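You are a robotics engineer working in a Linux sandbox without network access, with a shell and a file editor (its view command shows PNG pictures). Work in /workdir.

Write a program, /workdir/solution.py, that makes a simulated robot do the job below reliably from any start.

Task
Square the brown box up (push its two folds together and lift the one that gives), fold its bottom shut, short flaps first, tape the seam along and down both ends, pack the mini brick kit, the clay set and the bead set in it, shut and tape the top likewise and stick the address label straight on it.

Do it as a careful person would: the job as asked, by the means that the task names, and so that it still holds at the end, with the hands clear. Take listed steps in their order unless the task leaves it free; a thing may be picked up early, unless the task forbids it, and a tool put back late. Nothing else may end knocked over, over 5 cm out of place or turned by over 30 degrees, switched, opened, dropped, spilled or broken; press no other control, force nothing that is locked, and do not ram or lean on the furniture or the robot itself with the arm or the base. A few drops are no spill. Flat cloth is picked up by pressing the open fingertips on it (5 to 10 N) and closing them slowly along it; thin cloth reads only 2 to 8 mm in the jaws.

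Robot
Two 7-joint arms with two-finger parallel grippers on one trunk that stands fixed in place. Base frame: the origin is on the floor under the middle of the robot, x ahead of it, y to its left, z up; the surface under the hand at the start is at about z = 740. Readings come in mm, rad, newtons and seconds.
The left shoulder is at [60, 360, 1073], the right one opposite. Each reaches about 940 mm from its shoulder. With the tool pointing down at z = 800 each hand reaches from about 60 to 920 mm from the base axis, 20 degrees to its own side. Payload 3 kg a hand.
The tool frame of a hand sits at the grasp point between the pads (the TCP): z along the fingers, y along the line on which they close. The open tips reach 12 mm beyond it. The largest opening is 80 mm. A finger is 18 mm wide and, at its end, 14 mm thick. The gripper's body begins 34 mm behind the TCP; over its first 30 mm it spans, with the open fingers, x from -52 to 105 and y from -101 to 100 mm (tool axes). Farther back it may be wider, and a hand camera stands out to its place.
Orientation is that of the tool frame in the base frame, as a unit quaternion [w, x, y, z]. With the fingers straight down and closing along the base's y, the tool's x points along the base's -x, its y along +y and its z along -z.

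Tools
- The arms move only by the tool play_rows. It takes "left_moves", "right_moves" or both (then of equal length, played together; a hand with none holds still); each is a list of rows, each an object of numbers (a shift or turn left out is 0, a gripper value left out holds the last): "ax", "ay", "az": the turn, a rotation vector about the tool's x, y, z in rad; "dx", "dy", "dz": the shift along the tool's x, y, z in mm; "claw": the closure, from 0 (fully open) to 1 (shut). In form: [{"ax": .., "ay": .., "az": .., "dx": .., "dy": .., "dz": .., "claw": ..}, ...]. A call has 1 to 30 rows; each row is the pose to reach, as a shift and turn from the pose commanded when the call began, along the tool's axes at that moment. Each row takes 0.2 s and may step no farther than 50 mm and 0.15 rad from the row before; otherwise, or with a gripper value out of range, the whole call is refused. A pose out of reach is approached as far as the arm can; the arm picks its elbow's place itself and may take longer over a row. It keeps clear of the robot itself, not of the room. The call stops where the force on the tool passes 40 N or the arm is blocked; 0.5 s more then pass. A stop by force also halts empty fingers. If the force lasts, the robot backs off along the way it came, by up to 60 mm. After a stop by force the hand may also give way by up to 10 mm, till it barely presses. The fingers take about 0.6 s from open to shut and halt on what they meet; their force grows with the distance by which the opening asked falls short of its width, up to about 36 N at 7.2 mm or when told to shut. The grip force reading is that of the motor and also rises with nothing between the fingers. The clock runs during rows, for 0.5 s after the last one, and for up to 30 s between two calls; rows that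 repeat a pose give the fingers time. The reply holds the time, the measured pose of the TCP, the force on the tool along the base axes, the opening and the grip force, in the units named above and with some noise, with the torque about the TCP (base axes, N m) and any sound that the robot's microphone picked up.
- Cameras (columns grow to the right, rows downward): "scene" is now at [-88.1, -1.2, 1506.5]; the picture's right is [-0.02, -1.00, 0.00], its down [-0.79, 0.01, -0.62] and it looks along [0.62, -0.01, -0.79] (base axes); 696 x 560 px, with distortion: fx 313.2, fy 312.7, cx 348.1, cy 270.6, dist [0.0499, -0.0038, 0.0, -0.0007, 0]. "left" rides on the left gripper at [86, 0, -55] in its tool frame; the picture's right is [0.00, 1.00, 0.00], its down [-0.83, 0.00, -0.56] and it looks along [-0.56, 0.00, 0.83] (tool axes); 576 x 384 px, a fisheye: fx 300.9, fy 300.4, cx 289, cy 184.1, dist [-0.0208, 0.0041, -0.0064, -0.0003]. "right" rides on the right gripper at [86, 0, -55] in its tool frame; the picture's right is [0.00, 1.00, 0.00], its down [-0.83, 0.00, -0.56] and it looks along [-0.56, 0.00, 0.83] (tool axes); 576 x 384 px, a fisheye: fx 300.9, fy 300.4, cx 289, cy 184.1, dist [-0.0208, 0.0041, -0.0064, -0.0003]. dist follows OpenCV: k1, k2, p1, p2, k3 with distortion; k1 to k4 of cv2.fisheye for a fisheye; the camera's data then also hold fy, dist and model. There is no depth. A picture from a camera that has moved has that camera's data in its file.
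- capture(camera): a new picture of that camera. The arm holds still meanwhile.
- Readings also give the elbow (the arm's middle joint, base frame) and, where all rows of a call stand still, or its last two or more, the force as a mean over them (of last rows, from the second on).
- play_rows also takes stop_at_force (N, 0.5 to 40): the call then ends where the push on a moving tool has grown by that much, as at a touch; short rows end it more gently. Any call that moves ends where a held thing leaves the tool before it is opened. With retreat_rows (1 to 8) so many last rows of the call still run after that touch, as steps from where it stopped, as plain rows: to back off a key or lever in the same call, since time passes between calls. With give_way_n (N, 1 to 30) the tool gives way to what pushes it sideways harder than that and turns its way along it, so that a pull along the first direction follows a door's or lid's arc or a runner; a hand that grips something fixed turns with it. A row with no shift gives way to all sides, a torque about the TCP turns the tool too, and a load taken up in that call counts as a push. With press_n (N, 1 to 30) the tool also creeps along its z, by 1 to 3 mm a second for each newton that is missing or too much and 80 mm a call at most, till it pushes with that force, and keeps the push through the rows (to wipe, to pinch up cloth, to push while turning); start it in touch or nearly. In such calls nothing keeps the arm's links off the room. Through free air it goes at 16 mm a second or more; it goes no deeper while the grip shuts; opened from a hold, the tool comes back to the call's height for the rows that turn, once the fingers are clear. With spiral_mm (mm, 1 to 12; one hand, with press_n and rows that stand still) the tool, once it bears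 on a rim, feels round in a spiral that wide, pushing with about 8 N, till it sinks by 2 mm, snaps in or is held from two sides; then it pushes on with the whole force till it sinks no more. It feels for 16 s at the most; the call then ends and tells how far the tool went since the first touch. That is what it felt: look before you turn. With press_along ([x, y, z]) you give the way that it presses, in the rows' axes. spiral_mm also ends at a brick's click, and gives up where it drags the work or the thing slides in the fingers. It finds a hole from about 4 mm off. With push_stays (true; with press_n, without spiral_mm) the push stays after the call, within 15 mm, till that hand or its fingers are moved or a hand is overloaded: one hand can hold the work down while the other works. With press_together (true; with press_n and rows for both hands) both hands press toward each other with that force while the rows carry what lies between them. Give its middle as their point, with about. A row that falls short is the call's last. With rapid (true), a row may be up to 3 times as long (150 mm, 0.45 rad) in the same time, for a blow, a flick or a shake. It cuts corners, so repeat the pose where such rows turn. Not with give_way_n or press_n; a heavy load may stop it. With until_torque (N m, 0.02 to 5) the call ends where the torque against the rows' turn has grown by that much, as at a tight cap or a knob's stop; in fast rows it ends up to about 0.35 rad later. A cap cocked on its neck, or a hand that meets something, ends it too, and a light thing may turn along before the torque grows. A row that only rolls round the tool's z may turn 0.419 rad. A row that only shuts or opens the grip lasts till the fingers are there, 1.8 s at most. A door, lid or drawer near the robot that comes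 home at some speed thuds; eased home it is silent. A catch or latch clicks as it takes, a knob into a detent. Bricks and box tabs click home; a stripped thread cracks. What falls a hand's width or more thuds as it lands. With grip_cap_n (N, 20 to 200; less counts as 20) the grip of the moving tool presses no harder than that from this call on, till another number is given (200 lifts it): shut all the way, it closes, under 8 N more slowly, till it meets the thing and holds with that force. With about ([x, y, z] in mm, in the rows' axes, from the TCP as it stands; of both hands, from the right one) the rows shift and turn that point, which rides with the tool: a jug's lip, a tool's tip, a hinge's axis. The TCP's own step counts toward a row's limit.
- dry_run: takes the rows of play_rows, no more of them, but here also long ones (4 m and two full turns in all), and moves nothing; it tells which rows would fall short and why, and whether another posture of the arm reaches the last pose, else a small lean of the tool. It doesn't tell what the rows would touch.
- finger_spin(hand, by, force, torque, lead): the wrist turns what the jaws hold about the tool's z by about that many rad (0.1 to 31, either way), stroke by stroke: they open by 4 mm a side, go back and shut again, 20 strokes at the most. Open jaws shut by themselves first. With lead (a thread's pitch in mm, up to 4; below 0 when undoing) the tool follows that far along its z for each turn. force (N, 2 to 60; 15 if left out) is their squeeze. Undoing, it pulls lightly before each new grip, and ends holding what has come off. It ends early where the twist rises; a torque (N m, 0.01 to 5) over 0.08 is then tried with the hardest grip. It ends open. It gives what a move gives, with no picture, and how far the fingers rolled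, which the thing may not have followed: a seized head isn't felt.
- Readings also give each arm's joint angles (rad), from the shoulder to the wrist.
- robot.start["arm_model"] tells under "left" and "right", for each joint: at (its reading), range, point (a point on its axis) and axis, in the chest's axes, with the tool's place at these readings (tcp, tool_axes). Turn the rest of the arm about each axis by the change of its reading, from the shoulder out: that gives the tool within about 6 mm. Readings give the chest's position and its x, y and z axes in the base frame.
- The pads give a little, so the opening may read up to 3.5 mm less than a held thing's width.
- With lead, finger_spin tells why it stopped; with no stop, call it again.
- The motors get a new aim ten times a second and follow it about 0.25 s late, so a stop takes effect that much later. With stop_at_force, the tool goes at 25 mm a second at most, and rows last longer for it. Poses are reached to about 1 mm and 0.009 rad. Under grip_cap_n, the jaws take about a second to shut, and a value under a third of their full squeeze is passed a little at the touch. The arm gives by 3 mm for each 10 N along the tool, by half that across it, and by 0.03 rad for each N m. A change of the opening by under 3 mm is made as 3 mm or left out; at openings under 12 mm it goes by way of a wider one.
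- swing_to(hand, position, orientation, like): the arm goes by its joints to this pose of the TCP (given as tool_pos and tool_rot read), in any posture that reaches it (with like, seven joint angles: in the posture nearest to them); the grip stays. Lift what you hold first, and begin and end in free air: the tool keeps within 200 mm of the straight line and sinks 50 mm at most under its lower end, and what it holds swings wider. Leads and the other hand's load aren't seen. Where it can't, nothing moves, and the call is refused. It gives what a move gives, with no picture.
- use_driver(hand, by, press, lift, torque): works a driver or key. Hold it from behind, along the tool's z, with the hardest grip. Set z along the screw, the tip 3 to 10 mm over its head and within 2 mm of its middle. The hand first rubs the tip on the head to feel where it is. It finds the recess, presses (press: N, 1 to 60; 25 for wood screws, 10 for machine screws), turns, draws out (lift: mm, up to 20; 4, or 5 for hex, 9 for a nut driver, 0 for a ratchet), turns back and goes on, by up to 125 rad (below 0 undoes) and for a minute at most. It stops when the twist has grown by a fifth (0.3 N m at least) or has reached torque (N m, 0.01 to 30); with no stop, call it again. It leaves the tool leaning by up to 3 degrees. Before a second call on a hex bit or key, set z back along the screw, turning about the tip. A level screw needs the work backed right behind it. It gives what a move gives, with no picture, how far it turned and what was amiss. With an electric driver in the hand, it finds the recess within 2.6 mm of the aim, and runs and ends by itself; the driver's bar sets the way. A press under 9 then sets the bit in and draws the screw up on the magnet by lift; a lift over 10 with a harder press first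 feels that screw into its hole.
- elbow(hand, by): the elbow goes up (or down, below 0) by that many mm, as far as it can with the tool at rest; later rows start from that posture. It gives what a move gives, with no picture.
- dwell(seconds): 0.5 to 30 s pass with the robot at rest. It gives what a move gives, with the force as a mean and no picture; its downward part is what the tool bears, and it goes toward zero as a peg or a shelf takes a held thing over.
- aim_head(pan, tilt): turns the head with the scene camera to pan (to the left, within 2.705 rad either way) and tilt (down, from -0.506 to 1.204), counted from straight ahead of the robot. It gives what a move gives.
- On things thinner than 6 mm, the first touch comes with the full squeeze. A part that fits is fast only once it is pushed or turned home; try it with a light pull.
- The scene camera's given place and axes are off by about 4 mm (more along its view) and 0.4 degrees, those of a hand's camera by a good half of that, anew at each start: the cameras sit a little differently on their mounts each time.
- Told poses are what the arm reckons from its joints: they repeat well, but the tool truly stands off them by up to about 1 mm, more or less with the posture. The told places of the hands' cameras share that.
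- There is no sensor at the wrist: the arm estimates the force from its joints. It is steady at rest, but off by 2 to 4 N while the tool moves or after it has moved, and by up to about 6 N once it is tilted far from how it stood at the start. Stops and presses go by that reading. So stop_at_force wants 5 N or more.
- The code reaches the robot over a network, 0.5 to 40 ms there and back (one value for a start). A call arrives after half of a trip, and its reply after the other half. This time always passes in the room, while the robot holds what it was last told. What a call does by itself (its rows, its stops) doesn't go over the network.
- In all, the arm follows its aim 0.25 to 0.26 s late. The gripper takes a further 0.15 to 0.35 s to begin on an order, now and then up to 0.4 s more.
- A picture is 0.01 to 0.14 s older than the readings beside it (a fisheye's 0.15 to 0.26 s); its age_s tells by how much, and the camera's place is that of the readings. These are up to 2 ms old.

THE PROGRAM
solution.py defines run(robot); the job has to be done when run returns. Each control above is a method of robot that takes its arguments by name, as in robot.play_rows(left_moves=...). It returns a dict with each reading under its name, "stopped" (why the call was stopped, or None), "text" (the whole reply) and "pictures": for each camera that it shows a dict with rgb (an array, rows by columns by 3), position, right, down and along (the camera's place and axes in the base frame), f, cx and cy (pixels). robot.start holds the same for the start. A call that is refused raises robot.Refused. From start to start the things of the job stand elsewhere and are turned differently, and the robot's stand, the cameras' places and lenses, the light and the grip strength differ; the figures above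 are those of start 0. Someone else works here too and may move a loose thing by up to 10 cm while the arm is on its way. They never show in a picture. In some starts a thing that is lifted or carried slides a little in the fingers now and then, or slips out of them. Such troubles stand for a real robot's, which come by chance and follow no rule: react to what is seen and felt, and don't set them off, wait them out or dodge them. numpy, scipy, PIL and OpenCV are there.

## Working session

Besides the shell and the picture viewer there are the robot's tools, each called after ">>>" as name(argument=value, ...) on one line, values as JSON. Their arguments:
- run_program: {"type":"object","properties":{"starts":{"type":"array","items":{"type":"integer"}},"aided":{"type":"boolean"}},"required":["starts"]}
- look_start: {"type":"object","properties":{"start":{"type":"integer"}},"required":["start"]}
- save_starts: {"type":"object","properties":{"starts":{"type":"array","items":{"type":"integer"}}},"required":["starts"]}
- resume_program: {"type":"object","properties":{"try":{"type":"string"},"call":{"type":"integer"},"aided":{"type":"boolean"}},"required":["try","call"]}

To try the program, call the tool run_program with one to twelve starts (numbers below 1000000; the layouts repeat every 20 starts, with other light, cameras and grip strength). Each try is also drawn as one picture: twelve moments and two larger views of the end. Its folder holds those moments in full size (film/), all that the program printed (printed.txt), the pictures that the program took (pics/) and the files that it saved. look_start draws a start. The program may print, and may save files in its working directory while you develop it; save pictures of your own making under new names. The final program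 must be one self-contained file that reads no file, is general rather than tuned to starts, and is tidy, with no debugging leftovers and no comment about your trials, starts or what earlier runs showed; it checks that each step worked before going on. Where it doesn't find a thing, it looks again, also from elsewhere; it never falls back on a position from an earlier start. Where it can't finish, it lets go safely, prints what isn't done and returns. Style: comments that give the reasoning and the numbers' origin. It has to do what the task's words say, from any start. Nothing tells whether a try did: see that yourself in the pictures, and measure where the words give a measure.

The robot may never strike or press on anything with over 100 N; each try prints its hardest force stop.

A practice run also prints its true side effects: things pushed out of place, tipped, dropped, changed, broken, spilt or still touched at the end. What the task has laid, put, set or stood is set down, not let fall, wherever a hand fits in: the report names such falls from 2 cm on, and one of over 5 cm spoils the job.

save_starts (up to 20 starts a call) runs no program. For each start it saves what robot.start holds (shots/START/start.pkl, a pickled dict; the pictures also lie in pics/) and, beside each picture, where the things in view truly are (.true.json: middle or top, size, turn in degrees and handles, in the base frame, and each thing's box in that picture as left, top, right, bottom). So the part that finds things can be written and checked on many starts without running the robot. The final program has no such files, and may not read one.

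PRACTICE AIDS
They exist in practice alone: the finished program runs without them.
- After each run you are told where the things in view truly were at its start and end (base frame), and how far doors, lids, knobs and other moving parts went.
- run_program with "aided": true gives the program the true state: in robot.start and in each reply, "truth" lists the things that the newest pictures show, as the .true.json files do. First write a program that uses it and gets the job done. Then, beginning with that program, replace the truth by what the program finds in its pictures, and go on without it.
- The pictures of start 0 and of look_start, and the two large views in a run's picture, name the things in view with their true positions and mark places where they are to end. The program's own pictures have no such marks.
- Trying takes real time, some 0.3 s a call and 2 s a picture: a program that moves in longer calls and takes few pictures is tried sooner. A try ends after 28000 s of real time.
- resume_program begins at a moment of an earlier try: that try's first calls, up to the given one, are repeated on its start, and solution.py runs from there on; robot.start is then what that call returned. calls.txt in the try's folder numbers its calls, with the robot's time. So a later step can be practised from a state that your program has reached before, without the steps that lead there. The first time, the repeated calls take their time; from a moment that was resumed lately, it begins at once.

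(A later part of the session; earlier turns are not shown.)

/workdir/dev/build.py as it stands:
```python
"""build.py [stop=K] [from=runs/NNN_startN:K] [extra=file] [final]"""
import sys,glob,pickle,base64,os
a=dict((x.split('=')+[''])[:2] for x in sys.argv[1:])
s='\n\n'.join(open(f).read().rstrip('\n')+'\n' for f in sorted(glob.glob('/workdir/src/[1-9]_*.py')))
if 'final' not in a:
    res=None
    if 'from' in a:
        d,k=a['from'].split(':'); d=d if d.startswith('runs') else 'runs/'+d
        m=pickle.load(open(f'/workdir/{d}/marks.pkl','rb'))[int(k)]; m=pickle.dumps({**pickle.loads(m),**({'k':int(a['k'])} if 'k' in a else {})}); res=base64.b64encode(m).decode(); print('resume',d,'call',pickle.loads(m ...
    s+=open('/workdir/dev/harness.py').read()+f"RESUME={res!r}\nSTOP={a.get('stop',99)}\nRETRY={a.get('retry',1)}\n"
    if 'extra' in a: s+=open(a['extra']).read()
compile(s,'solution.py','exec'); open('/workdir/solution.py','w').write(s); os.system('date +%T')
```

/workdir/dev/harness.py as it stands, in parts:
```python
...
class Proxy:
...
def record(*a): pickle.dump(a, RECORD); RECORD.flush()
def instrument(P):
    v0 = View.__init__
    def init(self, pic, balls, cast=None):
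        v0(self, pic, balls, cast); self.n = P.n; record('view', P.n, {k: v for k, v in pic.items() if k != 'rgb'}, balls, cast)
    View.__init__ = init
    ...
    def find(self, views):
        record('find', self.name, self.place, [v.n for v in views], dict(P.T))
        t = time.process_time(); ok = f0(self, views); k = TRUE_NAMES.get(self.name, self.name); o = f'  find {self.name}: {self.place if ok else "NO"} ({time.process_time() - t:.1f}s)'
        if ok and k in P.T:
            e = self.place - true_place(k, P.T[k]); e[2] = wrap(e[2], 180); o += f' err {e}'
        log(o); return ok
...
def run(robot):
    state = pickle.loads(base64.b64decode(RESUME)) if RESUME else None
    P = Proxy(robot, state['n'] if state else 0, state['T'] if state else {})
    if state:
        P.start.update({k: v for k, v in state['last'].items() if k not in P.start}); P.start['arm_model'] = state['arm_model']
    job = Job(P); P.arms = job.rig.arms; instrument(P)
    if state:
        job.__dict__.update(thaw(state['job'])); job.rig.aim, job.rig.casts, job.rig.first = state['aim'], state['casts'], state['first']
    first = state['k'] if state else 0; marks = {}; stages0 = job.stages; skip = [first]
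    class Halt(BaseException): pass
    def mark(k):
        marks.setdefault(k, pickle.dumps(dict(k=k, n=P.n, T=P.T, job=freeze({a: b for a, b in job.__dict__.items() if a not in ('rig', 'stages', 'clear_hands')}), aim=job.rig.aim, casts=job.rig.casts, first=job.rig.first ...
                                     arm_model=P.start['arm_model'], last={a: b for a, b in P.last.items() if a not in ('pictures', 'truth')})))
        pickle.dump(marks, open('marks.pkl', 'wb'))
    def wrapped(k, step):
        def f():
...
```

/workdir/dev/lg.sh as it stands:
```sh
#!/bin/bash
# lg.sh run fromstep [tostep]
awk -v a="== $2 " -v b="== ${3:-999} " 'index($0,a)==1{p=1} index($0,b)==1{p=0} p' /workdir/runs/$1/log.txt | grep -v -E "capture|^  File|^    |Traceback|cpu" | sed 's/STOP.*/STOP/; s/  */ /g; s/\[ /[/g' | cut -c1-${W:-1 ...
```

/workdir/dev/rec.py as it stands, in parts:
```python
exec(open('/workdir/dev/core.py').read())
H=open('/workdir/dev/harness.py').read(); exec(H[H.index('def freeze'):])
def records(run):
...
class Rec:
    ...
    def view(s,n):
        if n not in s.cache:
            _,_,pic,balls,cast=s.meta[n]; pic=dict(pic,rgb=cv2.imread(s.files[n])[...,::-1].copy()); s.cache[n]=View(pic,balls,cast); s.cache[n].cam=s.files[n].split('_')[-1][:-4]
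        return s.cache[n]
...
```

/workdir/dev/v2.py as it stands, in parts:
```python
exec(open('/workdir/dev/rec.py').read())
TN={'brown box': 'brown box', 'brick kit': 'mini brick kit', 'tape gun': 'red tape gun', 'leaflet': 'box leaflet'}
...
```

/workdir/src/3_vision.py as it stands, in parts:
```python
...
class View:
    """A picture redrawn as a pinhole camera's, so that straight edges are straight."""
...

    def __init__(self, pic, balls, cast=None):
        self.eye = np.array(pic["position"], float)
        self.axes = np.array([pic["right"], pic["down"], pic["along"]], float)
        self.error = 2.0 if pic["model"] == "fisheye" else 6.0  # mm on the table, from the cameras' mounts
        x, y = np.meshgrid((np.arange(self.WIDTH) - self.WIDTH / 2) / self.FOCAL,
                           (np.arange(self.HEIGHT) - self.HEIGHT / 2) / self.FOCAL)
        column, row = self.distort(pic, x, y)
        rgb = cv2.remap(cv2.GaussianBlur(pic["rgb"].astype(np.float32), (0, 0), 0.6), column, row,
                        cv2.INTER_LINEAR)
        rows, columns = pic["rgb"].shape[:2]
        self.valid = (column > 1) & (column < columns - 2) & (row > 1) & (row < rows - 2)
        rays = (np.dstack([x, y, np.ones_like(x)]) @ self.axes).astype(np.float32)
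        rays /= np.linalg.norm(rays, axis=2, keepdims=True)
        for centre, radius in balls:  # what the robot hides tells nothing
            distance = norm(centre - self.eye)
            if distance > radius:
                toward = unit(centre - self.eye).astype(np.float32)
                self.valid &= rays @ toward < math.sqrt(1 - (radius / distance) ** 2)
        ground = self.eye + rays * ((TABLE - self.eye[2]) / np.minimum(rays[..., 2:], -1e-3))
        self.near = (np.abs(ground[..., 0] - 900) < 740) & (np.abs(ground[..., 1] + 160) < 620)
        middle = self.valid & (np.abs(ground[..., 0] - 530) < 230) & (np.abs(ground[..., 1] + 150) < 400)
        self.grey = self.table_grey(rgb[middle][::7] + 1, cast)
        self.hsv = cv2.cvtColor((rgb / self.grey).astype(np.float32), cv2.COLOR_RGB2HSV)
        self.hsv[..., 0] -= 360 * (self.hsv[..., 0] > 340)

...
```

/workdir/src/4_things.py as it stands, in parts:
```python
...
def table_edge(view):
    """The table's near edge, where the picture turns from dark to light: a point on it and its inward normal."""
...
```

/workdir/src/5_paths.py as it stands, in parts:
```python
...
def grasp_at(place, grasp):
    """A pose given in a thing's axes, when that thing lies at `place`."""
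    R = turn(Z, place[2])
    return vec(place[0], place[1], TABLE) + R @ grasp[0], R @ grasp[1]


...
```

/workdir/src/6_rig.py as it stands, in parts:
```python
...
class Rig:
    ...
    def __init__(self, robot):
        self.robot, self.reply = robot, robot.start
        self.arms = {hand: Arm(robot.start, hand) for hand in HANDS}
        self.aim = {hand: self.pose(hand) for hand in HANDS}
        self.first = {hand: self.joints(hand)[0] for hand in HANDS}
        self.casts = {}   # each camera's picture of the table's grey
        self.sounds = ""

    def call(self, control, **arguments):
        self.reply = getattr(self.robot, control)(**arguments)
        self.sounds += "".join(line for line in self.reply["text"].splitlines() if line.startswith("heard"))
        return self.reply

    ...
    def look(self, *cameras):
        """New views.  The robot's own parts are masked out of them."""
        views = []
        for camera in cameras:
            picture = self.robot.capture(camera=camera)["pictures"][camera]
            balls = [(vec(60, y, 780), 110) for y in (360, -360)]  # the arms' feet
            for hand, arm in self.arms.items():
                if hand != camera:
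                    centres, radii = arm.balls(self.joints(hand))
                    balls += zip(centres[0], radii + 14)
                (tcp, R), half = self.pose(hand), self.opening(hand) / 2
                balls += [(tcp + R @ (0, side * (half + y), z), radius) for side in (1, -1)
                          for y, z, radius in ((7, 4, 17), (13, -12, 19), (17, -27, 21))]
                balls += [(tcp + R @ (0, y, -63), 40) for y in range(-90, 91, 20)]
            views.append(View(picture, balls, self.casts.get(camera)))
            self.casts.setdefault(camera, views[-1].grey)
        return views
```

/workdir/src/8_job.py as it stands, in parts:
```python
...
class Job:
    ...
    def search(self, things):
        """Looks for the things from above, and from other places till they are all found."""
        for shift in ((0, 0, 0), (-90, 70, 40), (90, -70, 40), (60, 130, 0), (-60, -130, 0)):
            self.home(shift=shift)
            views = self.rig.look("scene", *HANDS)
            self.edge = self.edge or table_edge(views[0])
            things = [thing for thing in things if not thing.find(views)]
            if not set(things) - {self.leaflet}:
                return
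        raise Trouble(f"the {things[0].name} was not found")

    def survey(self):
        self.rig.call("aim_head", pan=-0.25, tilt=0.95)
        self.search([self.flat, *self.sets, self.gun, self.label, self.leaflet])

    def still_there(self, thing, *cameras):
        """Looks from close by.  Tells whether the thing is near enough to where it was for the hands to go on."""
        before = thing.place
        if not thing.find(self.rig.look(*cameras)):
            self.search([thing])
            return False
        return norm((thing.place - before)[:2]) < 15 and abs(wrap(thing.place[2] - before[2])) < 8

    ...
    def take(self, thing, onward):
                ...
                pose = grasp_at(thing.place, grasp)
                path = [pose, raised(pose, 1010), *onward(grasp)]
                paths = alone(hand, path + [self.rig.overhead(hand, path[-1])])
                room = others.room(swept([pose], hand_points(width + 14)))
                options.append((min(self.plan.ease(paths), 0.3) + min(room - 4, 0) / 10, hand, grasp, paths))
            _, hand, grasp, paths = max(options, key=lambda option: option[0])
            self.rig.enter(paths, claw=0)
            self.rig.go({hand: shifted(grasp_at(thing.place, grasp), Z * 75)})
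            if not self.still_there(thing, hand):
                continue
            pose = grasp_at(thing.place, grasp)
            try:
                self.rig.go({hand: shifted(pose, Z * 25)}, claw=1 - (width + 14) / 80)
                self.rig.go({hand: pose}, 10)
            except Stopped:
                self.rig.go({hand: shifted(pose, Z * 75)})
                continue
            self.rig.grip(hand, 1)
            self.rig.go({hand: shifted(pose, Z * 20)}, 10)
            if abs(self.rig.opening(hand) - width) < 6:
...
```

```bash
cd /workdir; export OMP_NUM_THREADS=1; python - <<'E'
p='src/3_vision.py'; s=open(p).read()
s=s.replace('''    def __init__(self, pic, balls, cast=None):
        self.eye = np.array(pic["position"], float)''','''    def __init__(self, pic, balls, cast=None, shift=0.0):
        self.eye = np.array(pic["position"], float) + shift''')
s=s.replace("else 6.0  # mm on the table","else 7.0  # mm on the table")
open(p,'w').write(s)
p='src/6_rig.py'; s=open(p).read()
s=s.replace('''        self.casts = {}   # each camera's picture of the table's grey
''','''        self.casts = {}   # each camera's picture of the table's grey
        self.shifts = {}  # corrections to the cameras' told places
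''')
s=s.replace("View(picture, balls, self.casts.get(camera))","View(picture, balls, self.casts.get(camera), self.shifts.get(camera, 0.0))")
open(p,'w').write(s)
p='src/8_job.py'; s=open(p).read()
s=s.replace('''        """Looks for the things from above, and from other places till they are all found."""''','''        """Looks for the things from above, and from other places till they are all found.  Gives the last views."""''')
s=s.replace('''            self.edge = self.edge or table_edge(views[0])
''','')
s=s.replace('''            if not set(things) - {self.leaflet}:
                return
''','''            if not set(things) - {self.leaflet}:
                return views
''')
s=s.replace('''        self.rig.call("aim_head", pan=-0.25, tilt=0.95)
        self.search([self.flat, *self.sets, self.gun, self.label, self.leaflet])
''','''        """Finds everything.  The far scene camera errs by up to 20 mm, so it is first made to agree with the hands'."""
        self.rig.call("aim_head", pan=-0.25, tilt=0.95)
        scene, *near = self.search([self.flat])
        places = [self.flat.place for views in ([scene], near) if self.flat.find(views)]
        if len(places) == 2:
            self.rig.shifts["scene"] = self.rig.shifts.get("scene", 0.0) + (places[1] - places[0]) * (1, 1, 0)
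        self.edge = table_edge(self.search([self.flat, *self.sets, self.gun, self.label, self.leaflet])[0])
''')
open(p,'w').write(s)
p='dev/harness.py'; s=open(p).read()
s=s.replace("def init(self, pic, balls, cast=None):\n        v0(self, pic, balls, cast); self.n = P.n; record('view', P.n, {k: v for k, v in pic.items() if k != 'rgb'}, balls, cast)","def init(self, pic, balls, cast=None, shift=0.0):\n        v0(self, pic, balls, cast, shift); self.n = P.n; record('view', P.n, {k: v for k, v in pic.items() if k != 'rgb'}, balls, cast, shift)")
s=s.replace("state['aim'], state['casts'], state['first']","state['aim'], state['casts'], state['first']; job.rig.shifts = state.get('shifts', {})")
s=s.replace("casts=job.rig.casts,","casts=job.rig.casts, shifts=job.rig.shifts,")
open(p,'w').write(s)
p='dev/rec.py'; s=open(p).read()
s=s.replace("_,_,pic,balls,cast=s.meta[n];","_,_,pic,balls,*cast=s.meta[n];").replace("View(pic,balls,cast)","View(pic,balls,*cast)")
open(p,'w').write(s)
E
cat dev/mock.py; cat dev/all.sh
```

```text
exec(open('/workdir/dev/core.py').read())
import time
def layout(n):
    n%=20; T=truths(n); L=pickle.load(open('/workdir/dev/layouts.pkl','rb'))[n]; out={'edge':(L[1][0][0],X.copy())}
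    extra={6:{'red tape gun':dict(centre=[429,-596],yaw=10)},15:{'red tape gun':dict(centre=[429,-496],yaw=10)}}
    T.update(extra.get(n,{}))
    for k in('brown box','mini brick kit','clay set','bead set','address label','red tape gun','box leaflet'):
        if k in T: out[k]=true_place(k,T[k])
        else: out[k]=None
    return out
def true_place(k,g):
    c=vec(*g['centre'][:2],g['yaw'])
    if k=='brown box': c[:2]+=85*heading(c[2])[:2]; c[2]+=180
    if k=='box leaflet': c[2]+=90; c[:2]-=92*heading(c[2])[:2]
    if k=='address label': c[2]+=270
    return c
def q2R(q): return Rotation.from_quat([q[1],q[2],q[3],q[0]]).as_matrix()
class Mock:
    class Refused(Exception): pass
    def __init__(s,n):
        s.start=pickle.load(open(f'/workdir/shots/{n%20}/start.pkl','rb')); s.arms={h:Arm(s.start,h) for h in HANDS}
        s.q={h:np.array([s.start[h+'_joint angles']]) for h in HANDS}; s.cmd={h:(np.array(s.start[h+'_tool_pos']),q2R(s.start[h+'_tool_rot'])) for h in HANDS}
        s.w={h:80. for h in HANDS}; s.t=0; s.calls=0; s.swings=0; s.gap=999; s.room=9
    def reply(s,text=''):
        s.calls+=1; r=dict(stopped=None,text=text,clock=round(s.t,1))
        for h in HANDS:
            p,R,_,_=s.arms[h].forward(s.q[h]); x,y,z,w=Rotation.from_matrix(R[0]).as_quat()
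            r.update({h+'_tool_pos':p[0].tolist(),h+'_tool_rot':[w,x,y,z],h+'_ft_force':[0,0,0],h+'_wrist_torque':[0,0,0],h+'_grip_width':s.w[h],h+'_joint angles':s.q[h][0].tolist()})
        return r
    def play_rows(s,**kw):
        rows={h:kw[h+'_moves'] for h in HANDS if h+'_moves' in kw}; base=dict(s.cmd); s.t+=.5
        assert len({len(r) for r in rows.values()})==1
        for i in range(len(next(iter(rows.values())))):
            s.t+=.2
            for h in rows:
                r=rows[h][i]; p=base[h][0]+base[h][1]@[r['dx'],r['dy'],r['dz']]; R=base[h][1]@Rotation.from_rotvec([r['ax'],r['ay'],r['az']]).as_matrix()
                assert norm(p-s.cmd[h][0])<50 and norm(rotvec(R.T@s.cmd[h][1]))<.15
                s.cmd[h]=(p,R)
                if 'claw' in r: assert 0<=r['claw']<=1; s.w[h]=80*(1-r['claw'])
                for _ in range(5): s.q[h],miss=s.arms[h].approach(s.q[h],(p,R))
                a=s.arms[h]; s.room=min(s.room,np.minimum(s.q[h]-a.low,a.high-s.q[h]).min())
                if miss[0]>.01: return s.reply(f'{h} out of reach {s.q[h]}')
            (cl,rl),(cr,rr)=(s.arms[h].balls(s.q[h]) for h in HANDS); d=cdist(cl[0],cr[0])-rl[:,None]-rr
            if d.min()<s.gap:
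                s.gap=d.min(); f=sys._getframe(); st=[]
                while f: 
                    if f.f_code.co_filename.endswith(('8_job.py',)): st.append(f'{f.f_code.co_name}:{f.f_lineno}')
                    f=f.f_back
                s.where=f"{st} row {i} balls {[int(x) for x in np.unravel_index(d.argmin(),d.shape)]} L{s.cmd['left'][0].round()} {s.q['left'][0]} R{s.cmd['right'][0].round()} {s.q['right'][0]}"
        return s.reply()
    def swing_to(s,hand,position,orientation,like):
        s.q[hand]=np.array([like]); s.cmd[hand]=(np.array(position),q2R(orientation)); s.t+=3; s.swings+=1
        for _ in range(20): s.q[hand],_m=s.arms[hand].approach(s.q[hand],s.cmd[hand])
        return s.reply()
    def dwell(s,seconds): s.t+=seconds; return s.reply()
    def aim_head(s,**k): return s.reply()
cd /workdir/dev; (OMP_NUM_THREADS=1 python dbg.py "range(0,20,2)" > /tmp/a.txt 2>&1 &  OMP_NUM_THREADS=1 python dbg.py "range(1,20,2)" > /tmp/b.txt 2>&1; wait); cat /tmp/a.txt /tmp/b.txt | sed 's/  */ /g; s/\[ /[/g' | cut -c1-330
```

```bash
cd /workdir; python - <<'E'
p='src/8_job.py'; s=open(p).read()
s=s.replace('''            if not self.still_there(thing, hand):
                continue
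            pose = grasp_at(thing.place, grasp)
            try:''','''            if not self.still_there(thing, "scene", hand):
                continue
            pose = grasp_at(thing.place, grasp)
            try:''')
open(p,'w').write(s)
E
python dev/build.py retry=0
```

```text
23:46:19
```

>>> run_program(starts=[22,24,27,38], aided=true)

```text
start 22: the program ran to its end; ended at 556 s after 428 calls; force stops 0; side effects: order kit broken; picture: runs/044_start22/film.png
truly, at the start (base frame, mm): brown box middle [465.0, -77.0, 742.0], turned -67.0 degrees; mini brick kit middle [387.0, 266.0, 760.0], turned -78.0 degrees; brown box inside top [424.0, -94.0, 828.0], turned -67.0 degrees; clay set middle [476.0, 159.0, 760.0], turned 91.0 degrees; bead set middle [718.0, -201.0, 757.0], turned 91.0 degrees; address label middle [573.0, 281.0, 815.0], turned -93.0 degrees; brown box back top flap middle [617.0, -198.0, 752.0], turned to 0.0 degrees (shut 90.0, open 0.0); brown box back wall middle [531.0, -234.0, 752.0], turned to 178.0 degrees (shut 90.0, open 0.0); brown box back bottom flap middle [444.0, -270.0, 752.0], turned to 0.0 degrees (shut 90.0, open 0.0); label feeder middle [598.0, 280.0, 777.0], turned -93.0 degrees; red tape gun middle [535.0, -435.0, 769.0], turned 13.0 degrees; brown box front top flap middle [552.0, -41.0, 742.0], turned to 0.0 degrees (shut 90.0, open 0.0); brown box left top flap middle [534.0, -10.0, 749.0], turned to 0.0 degrees (shut 90.0, open 0.0); brown box left wall middle [451.0, -45.0, 749.0], turned to 2.0 degrees (shut 90.0, open 0.0); brown box front bottom flap middle [379.0, -113.0, 742.0], turned to 0.0 degrees (shut 90.0, open 0.0); brown box left bottom flap middle [369.0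, -80.0, 749.0], turned to 0.0 degrees (shut 90.0, open 0.0)
truly, at the end (base frame, mm): brown box middle [531.0, -209.0, 792.0], turned -112.0 degrees; mini brick kit middle [403.0, 270.0, 760.0], turned -78.0 degrees; brown box inside top [450.0, -177.0, 748.0], turned -112.0 degrees; clay set middle [596.0, 122.0, 760.0], turned 119.0 degrees; address label middle [573.0, 281.0, 815.0], turned -93.0 degrees; label feeder middle [598.0, 280.0, 777.0], turned -93.0 degrees; brown box left wall middle [494.0, -66.0, 792.0], turned to 88.6 degrees (shut 90.0, open 0.0); brown box left top flap middle [494.0, -66.0, 882.0], turned to -0.0 degrees (shut 90.0, open 0.0); folded yellow t-shirt middle [601.0, 716.0, 790.0], turned -90.0 degrees; brown box left bottom flap middle [479.0, -106.0, 746.0], turned to 90.0 degrees (shut 90.0, open 0.0); folded yellow t-shirt middle [600.0, 711.0, 770.0], turned -89.0 degrees; red tray middle [412.0, 715.0, 760.0], turned -90.0 degrees; brown box back top flap middle [328.0, -133.0, 849.0], turned to -82.1 degrees (shut 90.0, open 0.0); brown box back wall middle [368.0, -149.0, 792.0], turned to 91.4 degrees (shut 90.0, open 0.0); folded yellow t-shirt middle [605.0, 718.0, 750.0], turned -91.0 degrees; brown box back bottom flap middle [408.0, -165.0, 742.0], turned to 90.0 degrees (shut 90.0, open 0.0)
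truly, parts that move: brown box back top flap turns from 90 (shut) to 0 (open) degrees: 0 at the start, -82.3 to 6.7 on the way, -82.1 at the end; brown box back wall turns from 90 (shut) to 0 (open) degrees: 178 at the start, 45.1 to 178 on the way, 91.4 at the end; brown box back bottom flap turns from 90 (shut) to 0 (open) degrees: 0 at the start, 0 to 90.5 on the way, 90 at the end; brown box front top flap turns from 90 (shut) to 0 (open) degrees: 0 at the start, -81.7 to 1.2 on the way, -81.5 at the end; brown box left top flap turns from 90 (shut) to 0 (open) degrees: 0 at the start, 0 to 0 on the way, -0 at the end; brown box left wall turns from 90 (shut) to 0 (open) degrees: 2 at the start, 2 to 134.9 on the way, 88.6 at the end; brown box front bottom flap turns from 90 (shut) to 0 (open) degrees: 0 at the start, 0 to 90.4 on the way, 90.3 at the end; brown box left bottom flap turns from 90 (shut) to 0 (open) degrees: 0 at the start, 0 to 164.7 on the way, 90 at the end
[17 pack_set call 426] Trouble('the brick kit could not be picked up')

start 24: the program ran to its end; ended at 438 s after 331 calls; force stops 0; side effects: none; picture: runs/044_start24/film.png
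truly, at the start (base frame, mm): brown box middle [492.0, -159.0, 742.0], turned -87.0 degrees; mini brick kit middle [485.0, 158.0, 760.0], turned -93.0 degrees; brown box inside top [448.0, -161.0, 828.0], turned -87.0 degrees; clay set middle [589.0, 257.0, 760.0], turned 79.0 degrees; bead set middle [775.0, -167.0, 757.0], turned -148.0 degrees; address label middle [647.0, 70.0, 815.0], turned -76.0 degrees; brown box back top flap middle [594.0, -324.0, 752.0], turned to 0.0 degrees (shut 90.0, open 0.0); label feeder middle [672.0, 76.0, 777.0], turned -76.0 degrees; brown box back wall middle [500.0, -329.0, 752.0], turned to 178.0 degrees (shut 90.0, open 0.0); brown box front top flap middle [586.0, -155.0, 742.0], turned to 0.0 degrees (shut 90.0, open 0.0); brown box left top flap middle [580.0, -120.0, 749.0], turned to 0.0 degrees (shut 90.0, open 0.0); brown box left wall middle [490.0, -124.0, 749.0], turned to 2.0 degrees (shut 90.0, open 0.0); brown box back bottom flap middle [407.0, -334.0, 752.0], turned to 0.0 degrees (shut 90.0, open 0.0); brown box front bottom flap middle [398.0, -164.0, 742.0], turned to 0.0 degrees (shut 90.0, open 0.0); brown box left bottom flap middle [401.0, -129.0, 749.0], turned to 0.0 degrees (shut 90.0, open 0.0); red tape gun middle [679.0, -551.0, 769.0], turned 14.0 degrees
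truly, at the end (base frame, mm): brown box middle [542.0, -177.0, 792.0], turned -112.0 degrees; mini brick kit middle [431.0, -133.0, 767.0], turned -112.0 degrees; brown box inside top [462.0, -145.0, 748.0], turned -112.0 degrees; clay set middle [590.0, 257.0, 760.0], turned 80.0 degrees; bead set middle [775.0, -167.0, 757.0], turned -148.0 degrees; address label middle [647.0, 70.0, 815.0], turned -76.0 degrees; label feeder middle [672.0, 76.0, 777.0], turned -76.0 degrees; brown box left wall middle [506.0, -33.0, 792.0], turned to 88.8 degrees (shut 90.0, open 0.0); brown box left top flap middle [506.0, -33.0, 882.0], turned to -0.0 degrees (shut 90.0, open 0.0); brown box right top flap middle [416.0, -259.0, 882.0], turned to 0.0 degrees (shut 90.0, open 0.0); brown box left bottom flap middle [491.0, -73.0, 746.0], turned to 90.0 degrees (shut 90.0, open 0.0); folded yellow t-shirt middle [650.0, 611.0, 770.0], turned -89.0 degrees; folded yellow t-shirt middle [651.0, 616.0, 790.0], turned -90.0 degrees; folded yellow t-shirt middle [655.0, 618.0, 750.0], turned -91.0 degrees; red tray middle [462.0, 615.0, 760.0], turned -90.0 degrees; brown box front top flap middle [582.0, -193.0, 850.0], turned to -80.7 degrees (shut 90.0, open 0.0)
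truly, parts that move: brown box back top flap turns from 90 (shut) to 0 (open) degrees: 0 at the start, -82.8 to 6.5 on the way, -82.6 at the end; brown box back wall turns from 90 (shut) to 0 (open) degrees: 178 at the start, 45.3 to 178 on the way, 91.2 at the end; brown box front top flap turns from 90 (shut) to 0 (open) degrees: 0 at the start, -81.2 to 1.3 on the way, -80.7 at the end; brown box left top flap turns from 90 (shut) to 0 (open) degrees: 0 at the start, 0 to 0 on the way, -0 at the end; brown box left wall turns from 90 (shut) to 0 (open) degrees: 2 at the start, 2 to 134.7 on the way, 88.8 at the end; brown box back bottom flap turns from 90 (shut) to 0 (open) degrees: 0 at the start, 0 to 90.5 on the way, 90 at the end; brown box front bottom flap turns from 90 (shut) to 0 (open) degrees: 0 at the start, 0 to 90.4 on the way, 90.2 at the end; brown box left bottom flap turns from 90 (shut) to 0 (open) degrees: 0 at the start, 0 to 162.3 on the way, 90 at the end
[18 pack_set call 328] Stopped('stopped in row 2 (left hand): the held thing left the tool; the commanded pose is now the measured one')

start 27: the program ran to its end; ended at 245 s after 194 calls; force stops 0; side effects: order box front bottom is still touched; order gun is still touched; picture: runs/044_start27/film.png
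truly, at the start (base frame, mm): brown box middle [470.0, -155.0, 742.0], turned -90.0 degrees; mini brick kit middle [314.0, 197.0, 760.0], turned 87.0 degrees; brown box inside top [425.0, -155.0, 828.0], turned -90.0 degrees; clay set middle [426.0, 196.0, 760.0], turned -67.0 degrees; bead set middle [692.0, -53.0, 757.0], turned 8.0 degrees; address label middle [570.0, 120.0, 815.0], turned -90.0 degrees; label feeder middle [596.0, 120.0, 777.0], turned -90.0 degrees; brown box back top flap middle [564.0, -325.0, 752.0], turned to 0.0 degrees (shut 90.0, open 0.0); brown box front top flap middle [564.0, -155.0, 742.0], turned to 0.0 degrees (shut 90.0, open 0.0); brown box left top flap middle [560.0, -120.0, 749.0], turned to 0.0 degrees (shut 90.0, open 0.0); brown box back wall middle [470.0, -325.0, 752.0], turned to 178.0 degrees (shut 90.0, open 0.0); brown box left wall middle [470.0, -120.0, 749.0], turned to 2.0 degrees (shut 90.0, open 0.0); brown box back bottom flap middle [376.0, -325.0, 752.0], turned to 0.0 degrees (shut 90.0, open 0.0); brown box left bottom flap middle [380.0, -120.0, 749.0], turned to 0.0 degrees (shut 90.0, open 0.0); box leaflet middle [869.0, -260.0, 873.0], turned -90.0 degrees; brown box front bottom flap middle [376.0, -155.0, 742.0], turned to 0.0 degrees (shut 90.0, open 0.0)
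truly, at the end (base frame, mm): brown box middle [346.0, -122.0, 876.0], turned -113.0 degrees; mini brick kit middle [314.0, 197.0, 760.0], turned 87.0 degrees; clay set middle [426.0, 196.0, 760.0], turned -67.0 degrees; address label middle [570.0, 120.0, 815.0], turned -90.0 degrees; brown box front bottom flap middle [385.0, -139.0, 927.0], turned to 90.3 degrees (shut 90.0, open 0.0); red tape gun middle [359.0, -385.0, 1015.0], turned 80.0 degrees; brown box right bottom flap middle [395.0, -232.0, 920.0], turned to 94.3 degrees (shut 90.0, open 0.0); brown box back bottom flap middle [476.0, -184.0, 959.0], turned to 42.6 degrees (shut 90.0, open 0.0); brown box right wall middle [377.0, -271.0, 876.0], turned to 87.8 degrees (shut 90.0, open 0.0); brown box back wall middle [503.0, -195.0, 876.0], turned to 92.2 degrees (shut 90.0, open 0.0); brown box front top flap middle [346.0, -122.0, 783.0], turned to 0.5 degrees (shut 90.0, open 0.0); brown box right top flap middle [377.0, -271.0, 787.0], turned to -0.0 degrees (shut 90.0, open 0.0); label feeder middle [596.0, 120.0, 777.0], turned -90.0 degrees
truly, parts that move: brown box back top flap turns from 90 (shut) to 0 (open) degrees: 0 at the start, 0 to 6 on the way, 1.6 at the end; brown box front top flap turns from 90 (shut) to 0 (open) degrees: 0 at the start, -0.1 to 1.4 on the way, 0.5 at the end; brown box left top flap turns from 90 (shut) to 0 (open) degrees: 0 at the start, 0 to 0 on the way, -0 at the end; brown box back wall turns from 90 (shut) to 0 (open) degrees: 178 at the start, 45.3 to 178 on the way, 92.2 at the end; brown box left wall turns from 90 (shut) to 0 (open) degrees: 2 at the start, 2 to 134.7 on the way, 88.4 at the end; brown box back bottom flap turns from 90 (shut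) to 0 (open) degrees: 0 at the start, 0 to 90.4 on the way, 42.6 at the end; brown box left bottom flap turns from 90 (shut) to 0 (open) degrees: 0 at the start, 0 to 162.3 on the way, 92.1 at the end; brown box front bottom flap turns from 90 (shut) to 0 (open) degrees: 0 at the start, 0 to 90.4 on the way, 90.3 at the end
[10 finish_tape call 194] Trouble('the tape gun did not meet the box')

start 38: the program ran to its end; ended at 139 s after 109 calls; force stops 0; side effects: order box right is still touched; order box left is still touched; picture: runs/044_start38/film.png
truly, at the start (base frame, mm): brown box middle [394.0, -231.0, 742.0], turned -86.0 degrees; mini brick kit middle [315.0, 156.0, 760.0], turned -86.0 degrees; brown box inside top [349.0, -234.0, 828.0], turned -86.0 degrees; clay set middle [414.0, 227.0, 760.0], turned 109.0 degrees; bead set middle [642.0, -90.0, 757.0], turned 178.0 degrees; address label middle [437.0, 12.0, 815.0], turned -104.0 degrees; label feeder middle [463.0, 6.0, 777.0], turned -104.0 degrees; brown box back top flap middle [499.0, -394.0, 752.0], turned to 0.0 degrees (shut 90.0, open 0.0); brown box back wall middle [405.0, -400.0, 752.0], turned to 178.0 degrees (shut 90.0, open 0.0); brown box front top flap middle [487.0, -224.0, 742.0], turned to 0.0 degrees (shut 90.0, open 0.0); red tape gun middle [463.0, -612.0, 769.0], turned 25.0 degrees; brown box left top flap middle [481.0, -190.0, 749.0], turned to 0.0 degrees (shut 90.0, open 0.0); brown box back bottom flap middle [312.0, -406.0, 752.0], turned to 0.0 degrees (shut 90.0, open 0.0); brown box left wall middle [391.0, -196.0, 749.0], turned to 2.0 degrees (shut 90.0, open 0.0); box leaflet middle [841.0, -155.0, 873.0], turned -95.0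 degrees; brown box front bottom flap middle [300.0, -237.0, 742.0], turned to 0.0 degrees (shut 90.0, open 0.0)
truly, at the end (base frame, mm): brown box middle [362.0, -337.0, 906.0], turned -74.0 degrees; mini brick kit middle [315.0, 156.0, 760.0], turned -86.0 degrees; brown box inside top [336.0, -342.0, 1000.0], turned -74.0 degrees; clay set middle [414.0, 227.0, 760.0], turned 109.0 degrees; bead set middle [642.0, -90.0, 757.0], turned 178.0 degrees; address label middle [437.0, 12.0, 815.0], turned -104.0 degrees; brown box right wall middle [412.0, -451.0, 994.0], turned to 87.8 degrees (shut 90.0, open 0.0); brown box left wall middle [347.0, -216.0, 988.0], turned to 87.8 degrees (shut 90.0, open 0.0); brown box left bottom flap middle [262.0, -239.0, 1006.0], turned to 0.0 degrees (shut 90.0, open 0.0); brown box right bottom flap middle [327.0, -474.0, 1012.0], turned to 0.0 degrees (shut 90.0, open 0.0); brown box right top flap middle [497.0, -428.0, 976.0], turned to -0.0 degrees (shut 90.0, open 0.0); brown box left top flap middle [432.0, -193.0, 970.0], turned to 0.0 degrees (shut 90.0, open 0.0); brown box back wall middle [396.0, -330.0, 1076.0], turned to 92.2 degrees (shut 90.0, open 0.0); brown box back bottom flap middle [308.0, -354.0, 1095.0], turned to 0.0 degrees (shut 90.0, open 0.0); brown box back top flap middle [485.0, -305.0, 1057.0], turned to 0.0 degrees (shut 90.0, open 0.0); brown box front bottom flap middle [273.0, -361.0, 925.0], turned to 0.1 degrees (shut 90.0, open 0.0)
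truly, parts that move: brown box back top flap turns from 90 (shut) to 0 (open) degrees: 0 at the start, 0 to 0 on the way, 0 at the end; brown box back wall turns from 90 (shut) to 0 (open) degrees: 178 at the start, 45.1 to 178 on the way, 92.2 at the end; brown box front top flap turns from 90 (shut) to 0 (open) degrees: 0 at the start, 0 to 0.1 on the way, 0.1 at the end; brown box left top flap turns from 90 (shut) to 0 (open) degrees: 0 at the start, 0 to 0 on the way, 0 at the end; brown box back bottom flap turns from 90 (shut) to 0 (open) degrees: 0 at the start, 0 to 0 on the way, 0 at the end; brown box left wall turns from 90 (shut) to 0 (open) degrees: 2 at the start, 2 to 134.9 on the way, 87.8 at the end; brown box front bottom flap turns from 90 (shut) to 0 (open) degrees: 0 at the start, 0 to 0.1 on the way, 0.1 at the end; brown box left bottom flap turns from 90 (shut) to 0 (open) degrees: 0 at the start, 0 to 0 on the way, 0 at the end
[4 turn_bottom_up call 109] Stopped('a pose was out of reach')
```

```bash
cd /workdir; W=190 dev/lg.sh 044_start22 17 | sed 's/ b[0?,-]* t[0-9?,-]*//; s/box\[.*//' | head -60; echo; W=190 dev/lg.sh 044_start24 17 | sed 's/box\[.*//'
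```

```text
== 17 pack_set (call 369, 479s)
 #370 482s rise L[340 -138 1130] F[2 -1 -3] w40 R[559 -225 1130] F[0 -1 -2] w40 
 #371 486s enter L[490 569 1129] F[2 0 -3] w80 
 #372 490s swing swing_to R[363 217 1130] F[1 -1 0] w40 qr[0.1 0.7 1.4 1.5 -0.7 1.5 -0.3] 
 #373 491s enter L[490 569 1130] F[0 1 -3] w80 R[362 217 1131] F[2 -1 -1] w80 
 #374 493s take R[389 268 856] F[1 0 -1] w80 
 find brick kit: [389. 272.4 102. ] (0.1s) err [2. 6.4 -0. ]
 #377 494s take R[388 273 807] F[2 -1 -2] w70 
 #378 495s take R[389 272 781] F[1 0 -1] w70 
 #379 497s grip R[389 272 781] F[2 -1 -1] w49 | heard: crack 
 #380 498s take R[389 272 801] F[2 0 -3] w49 
 #381 499s take R[389 272 781] F[1 0 -2] w49 
 #382 500s grip R[389 272 781] F[1 0 -2] w80 
 #383 503s rise L[490 569 1130] F[1 1 -3] w80 R[361 218 1130] F[1 -1 -3] w80 
 #384 504s enter L[490 573 1130] F[1 0 -2] w80 R[361 218 1130] F[1 -2 -2] w80 
 #385 506s take R[389 272 856] F[1 -1 -2] w80 
 find brick kit: [392.5 272.1 102.3] (0.0s) err [2.5 5.1 0.3]
 #388 507s take R[392 272 806] F[0 0 -1] w70 
 #389 508s take R[392 272 781] F[0 0 -2] w70 
 #390 510s grip R[392 272 781] F[0 0 -1] w48 
 #391 511s take R[393 272 801] F[2 0 -3] w48 
 #392 512s take R[392 272 781] F[1 -1 -2] w48 
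 #393 514s grip R[392 272 781] F[1 -1 -1] w80 
 #394 517s rise L[490 573 1130] F[1 0 -3] w80 R[363 216 1130] F[2 -1 -2] w80 
 #395 518s enter L[490 572 1130] F[1 0 -3] w80 R[363 216 1130] F[2 -2 -2] w80 
 #396 520s take R[392 272 855] F[0 -1 -1] w80 
 find brick kit: [395.9 271.8 102.3] (0.0s) err [2.9 4.8 0.3]
 #399 521s take R[396 271 806] F[-1 0 -1] w70 
 #400 522s take R[396 272 781] F[1 0 -1] w70 
 #401 524s grip R[396 272 781] F[1 0 -1] w48 
 #402 525s take R[396 272 801] F[0 0 -4] w48 
 #403 526s take R[396 272 781] F[1 -2 -2] w48 
 #404 528s grip R[396 272 781] F[1 -2 -1] w80 
 #405 531s rise L[490 572 1130] F[0 0 -2] w80 R[367 215 1130] F[2 0 -3] w80 
 #406 532s enter L[490 572 1130] F[0 0 -2] w80 R[366 215 1130] F[1 -1 -2] w80 
 #407 534s take R[395 272 857] F[1 -1 -1] w80 
 find brick kit: [399.2 273.1 102.1] (0.1s) err [3.2 5.1 0.1]
 #410 536s take R[399 273 807] F[0 -1 -1] w70 
 #411 537s take R[399 273 781] F[1 -2 0] w70 
 #412 539s grip R[399 273 781] F[1 -1 -1] w48 
 #413 540s take R[398 273 802] F[1 -1 -3] w48 
 #414 540s take R[399 273 781] F[0 -1 -3] w48 
 #415 542s grip R[399 273 781] F[1 -1 -2] w80 
 #416 545s rise L[490 572 1130] F[1 1 -3] w80 R[368 214 1129] F[1 -2 -2] w80 
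 #417 546s enter L[490 573 1130] F[0 0 -2] w80 R[368 214 1130] F[1 -1 -2] w80 
 #418 548s take R[398 273 856] F[2 0 -2] w80 
 find brick kit: [403.4 271.1 102.3] (0.0s) err [3.4 2.1 0.3]
 #421 550s take R[403 271 806] F[1 1 -1] w70 
 #422 551s take R[404 271 781] F[1 -1 -1] w70 
 #423 553s grip R[404 271 781] F[1 -1 -1] w48 
 #424 554s take R[403 271 801] F[1 -1 -3] w48 
 #425 555s take R[403 271 781] F[2 -1 -1] w48 
 #426 556s grip R[403 271 781] F[2 -1 0] w80 
<run_path>.Trouble: the brick kit could not be picked up

== end (call 426, 556s)

== 17 pack_set (call 291, 388s)
 #292 390s rise L[352 -104 1129] F[2 -1 0] w40 R[570 -192 1129] F[0 0 0] w40 
 #293 395s enter R[500 -440 1130] F[1 1 0] w80 
 #294 398s swing swing_to L[485 158 1130] F[2 0 -1] w40 ql[-1. -0.9 1.1 2.2 0.8 1.5 1.3] 
 #295 399s enter L[485 158 1129] F[1 0 0] w80 R[500 -440 1130] F[1 1 0] w80 
 #296 401s take L[484 158 855] F[-1 -1 0] w80 
 find brick kit: [484.7 154.6 86.6] (0.0s) err [-0.3 -3.4 -0.4]
 #299 403s take L[485 155 806] F[2 -2 0] w70 
 #300 404s take L[485 155 780] F[2 -1 0] w70 
 #301 406s grip L[485 155 780] F[2 -1 0] w52 
 #302 407s take L[485 154 800] F[2 -1 0] w52 
 #303 410s pack_set L[435 -138 1010] F[1 0 -1] w52 
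 #304 412s pack_set L[435 -138 878] F[2 -1 0] w52 
 #305 414s pack_set L[435 -138 815] F[2 -1 1] w52 
 #306 414s feel L[435 -138 813] F[2 -1 0] w52 
 #307 415s feel L[435 -139 810] F[2 0 -1] w52 
 #308 416s feel L[435 -138 809] F[0 0 0] w52 
 #309 417s feel L[435 -138 806] F[1 0 -1] w52 
 #310 417s feel L[435 -138 803] F[1 -1 0] w52 
 #311 418s feel L[435 -138 803] F[2 1 3] w52 
 #312 419s feel L[435 -138 802] F[2 2 8] w52 T[0.2 0.6 0.2] 
 #313 420s grip L[434 -138 802] F[4 0 1] w61 
 #314 422s pack_set L[435 -138 913] F[1 -1 1] w61 
 #316 424s rise L[434 -137 1130] F[0 -1 0] w61 R[500 -440 1130] F[1 0 -1] w80 
 #317 426s enter L[516 92 1130] F[0 0 1] w80 R[515 -388 1129] F[0 1 0] w80 
 refit [460.8 -148.3 68. ] -> [461.1 -147.6 67.8] skew 1.5 flaps [89. 89. 79. 79. 1. 1. -84. -84.] match 0.89 true [461. -146. 792. -112. 90.]
== 18 pack_set (call 320, 426s)
 #321 430s enter L[588 258 1130] F[-1 0 0] w80 R[500 -458 1130] F[1 2 1] w80 
 #322 432s take L[588 258 856] F[2 -2 2] w80 
 find clay set: [589.6 255. 79.7] (0.0s) err [0.6 -2. 0.7]
 #325 434s take L[590 255 806] F[3 -1 -2] w66 
 #326 435s take L[589 255 781] F[0 0 -1] w66 
 #327 437s grip L[589 255 780] F[1 -2 -1] w51 
 #328 438s take L[590 254 800] F[2 -1 0] w4 gap324(11, 10) ql[-1.8 -1. 2. 2.1 1.2 0.9 0.8] qr[-2.1 0.3 2. 2. -0.3 1.6 0. ] STOP
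<run_path>.Stopped: stopped in row 2 (left hand): the held thing left the tool; the commanded pose is now the measured one

== end (call 328, 438s)
```

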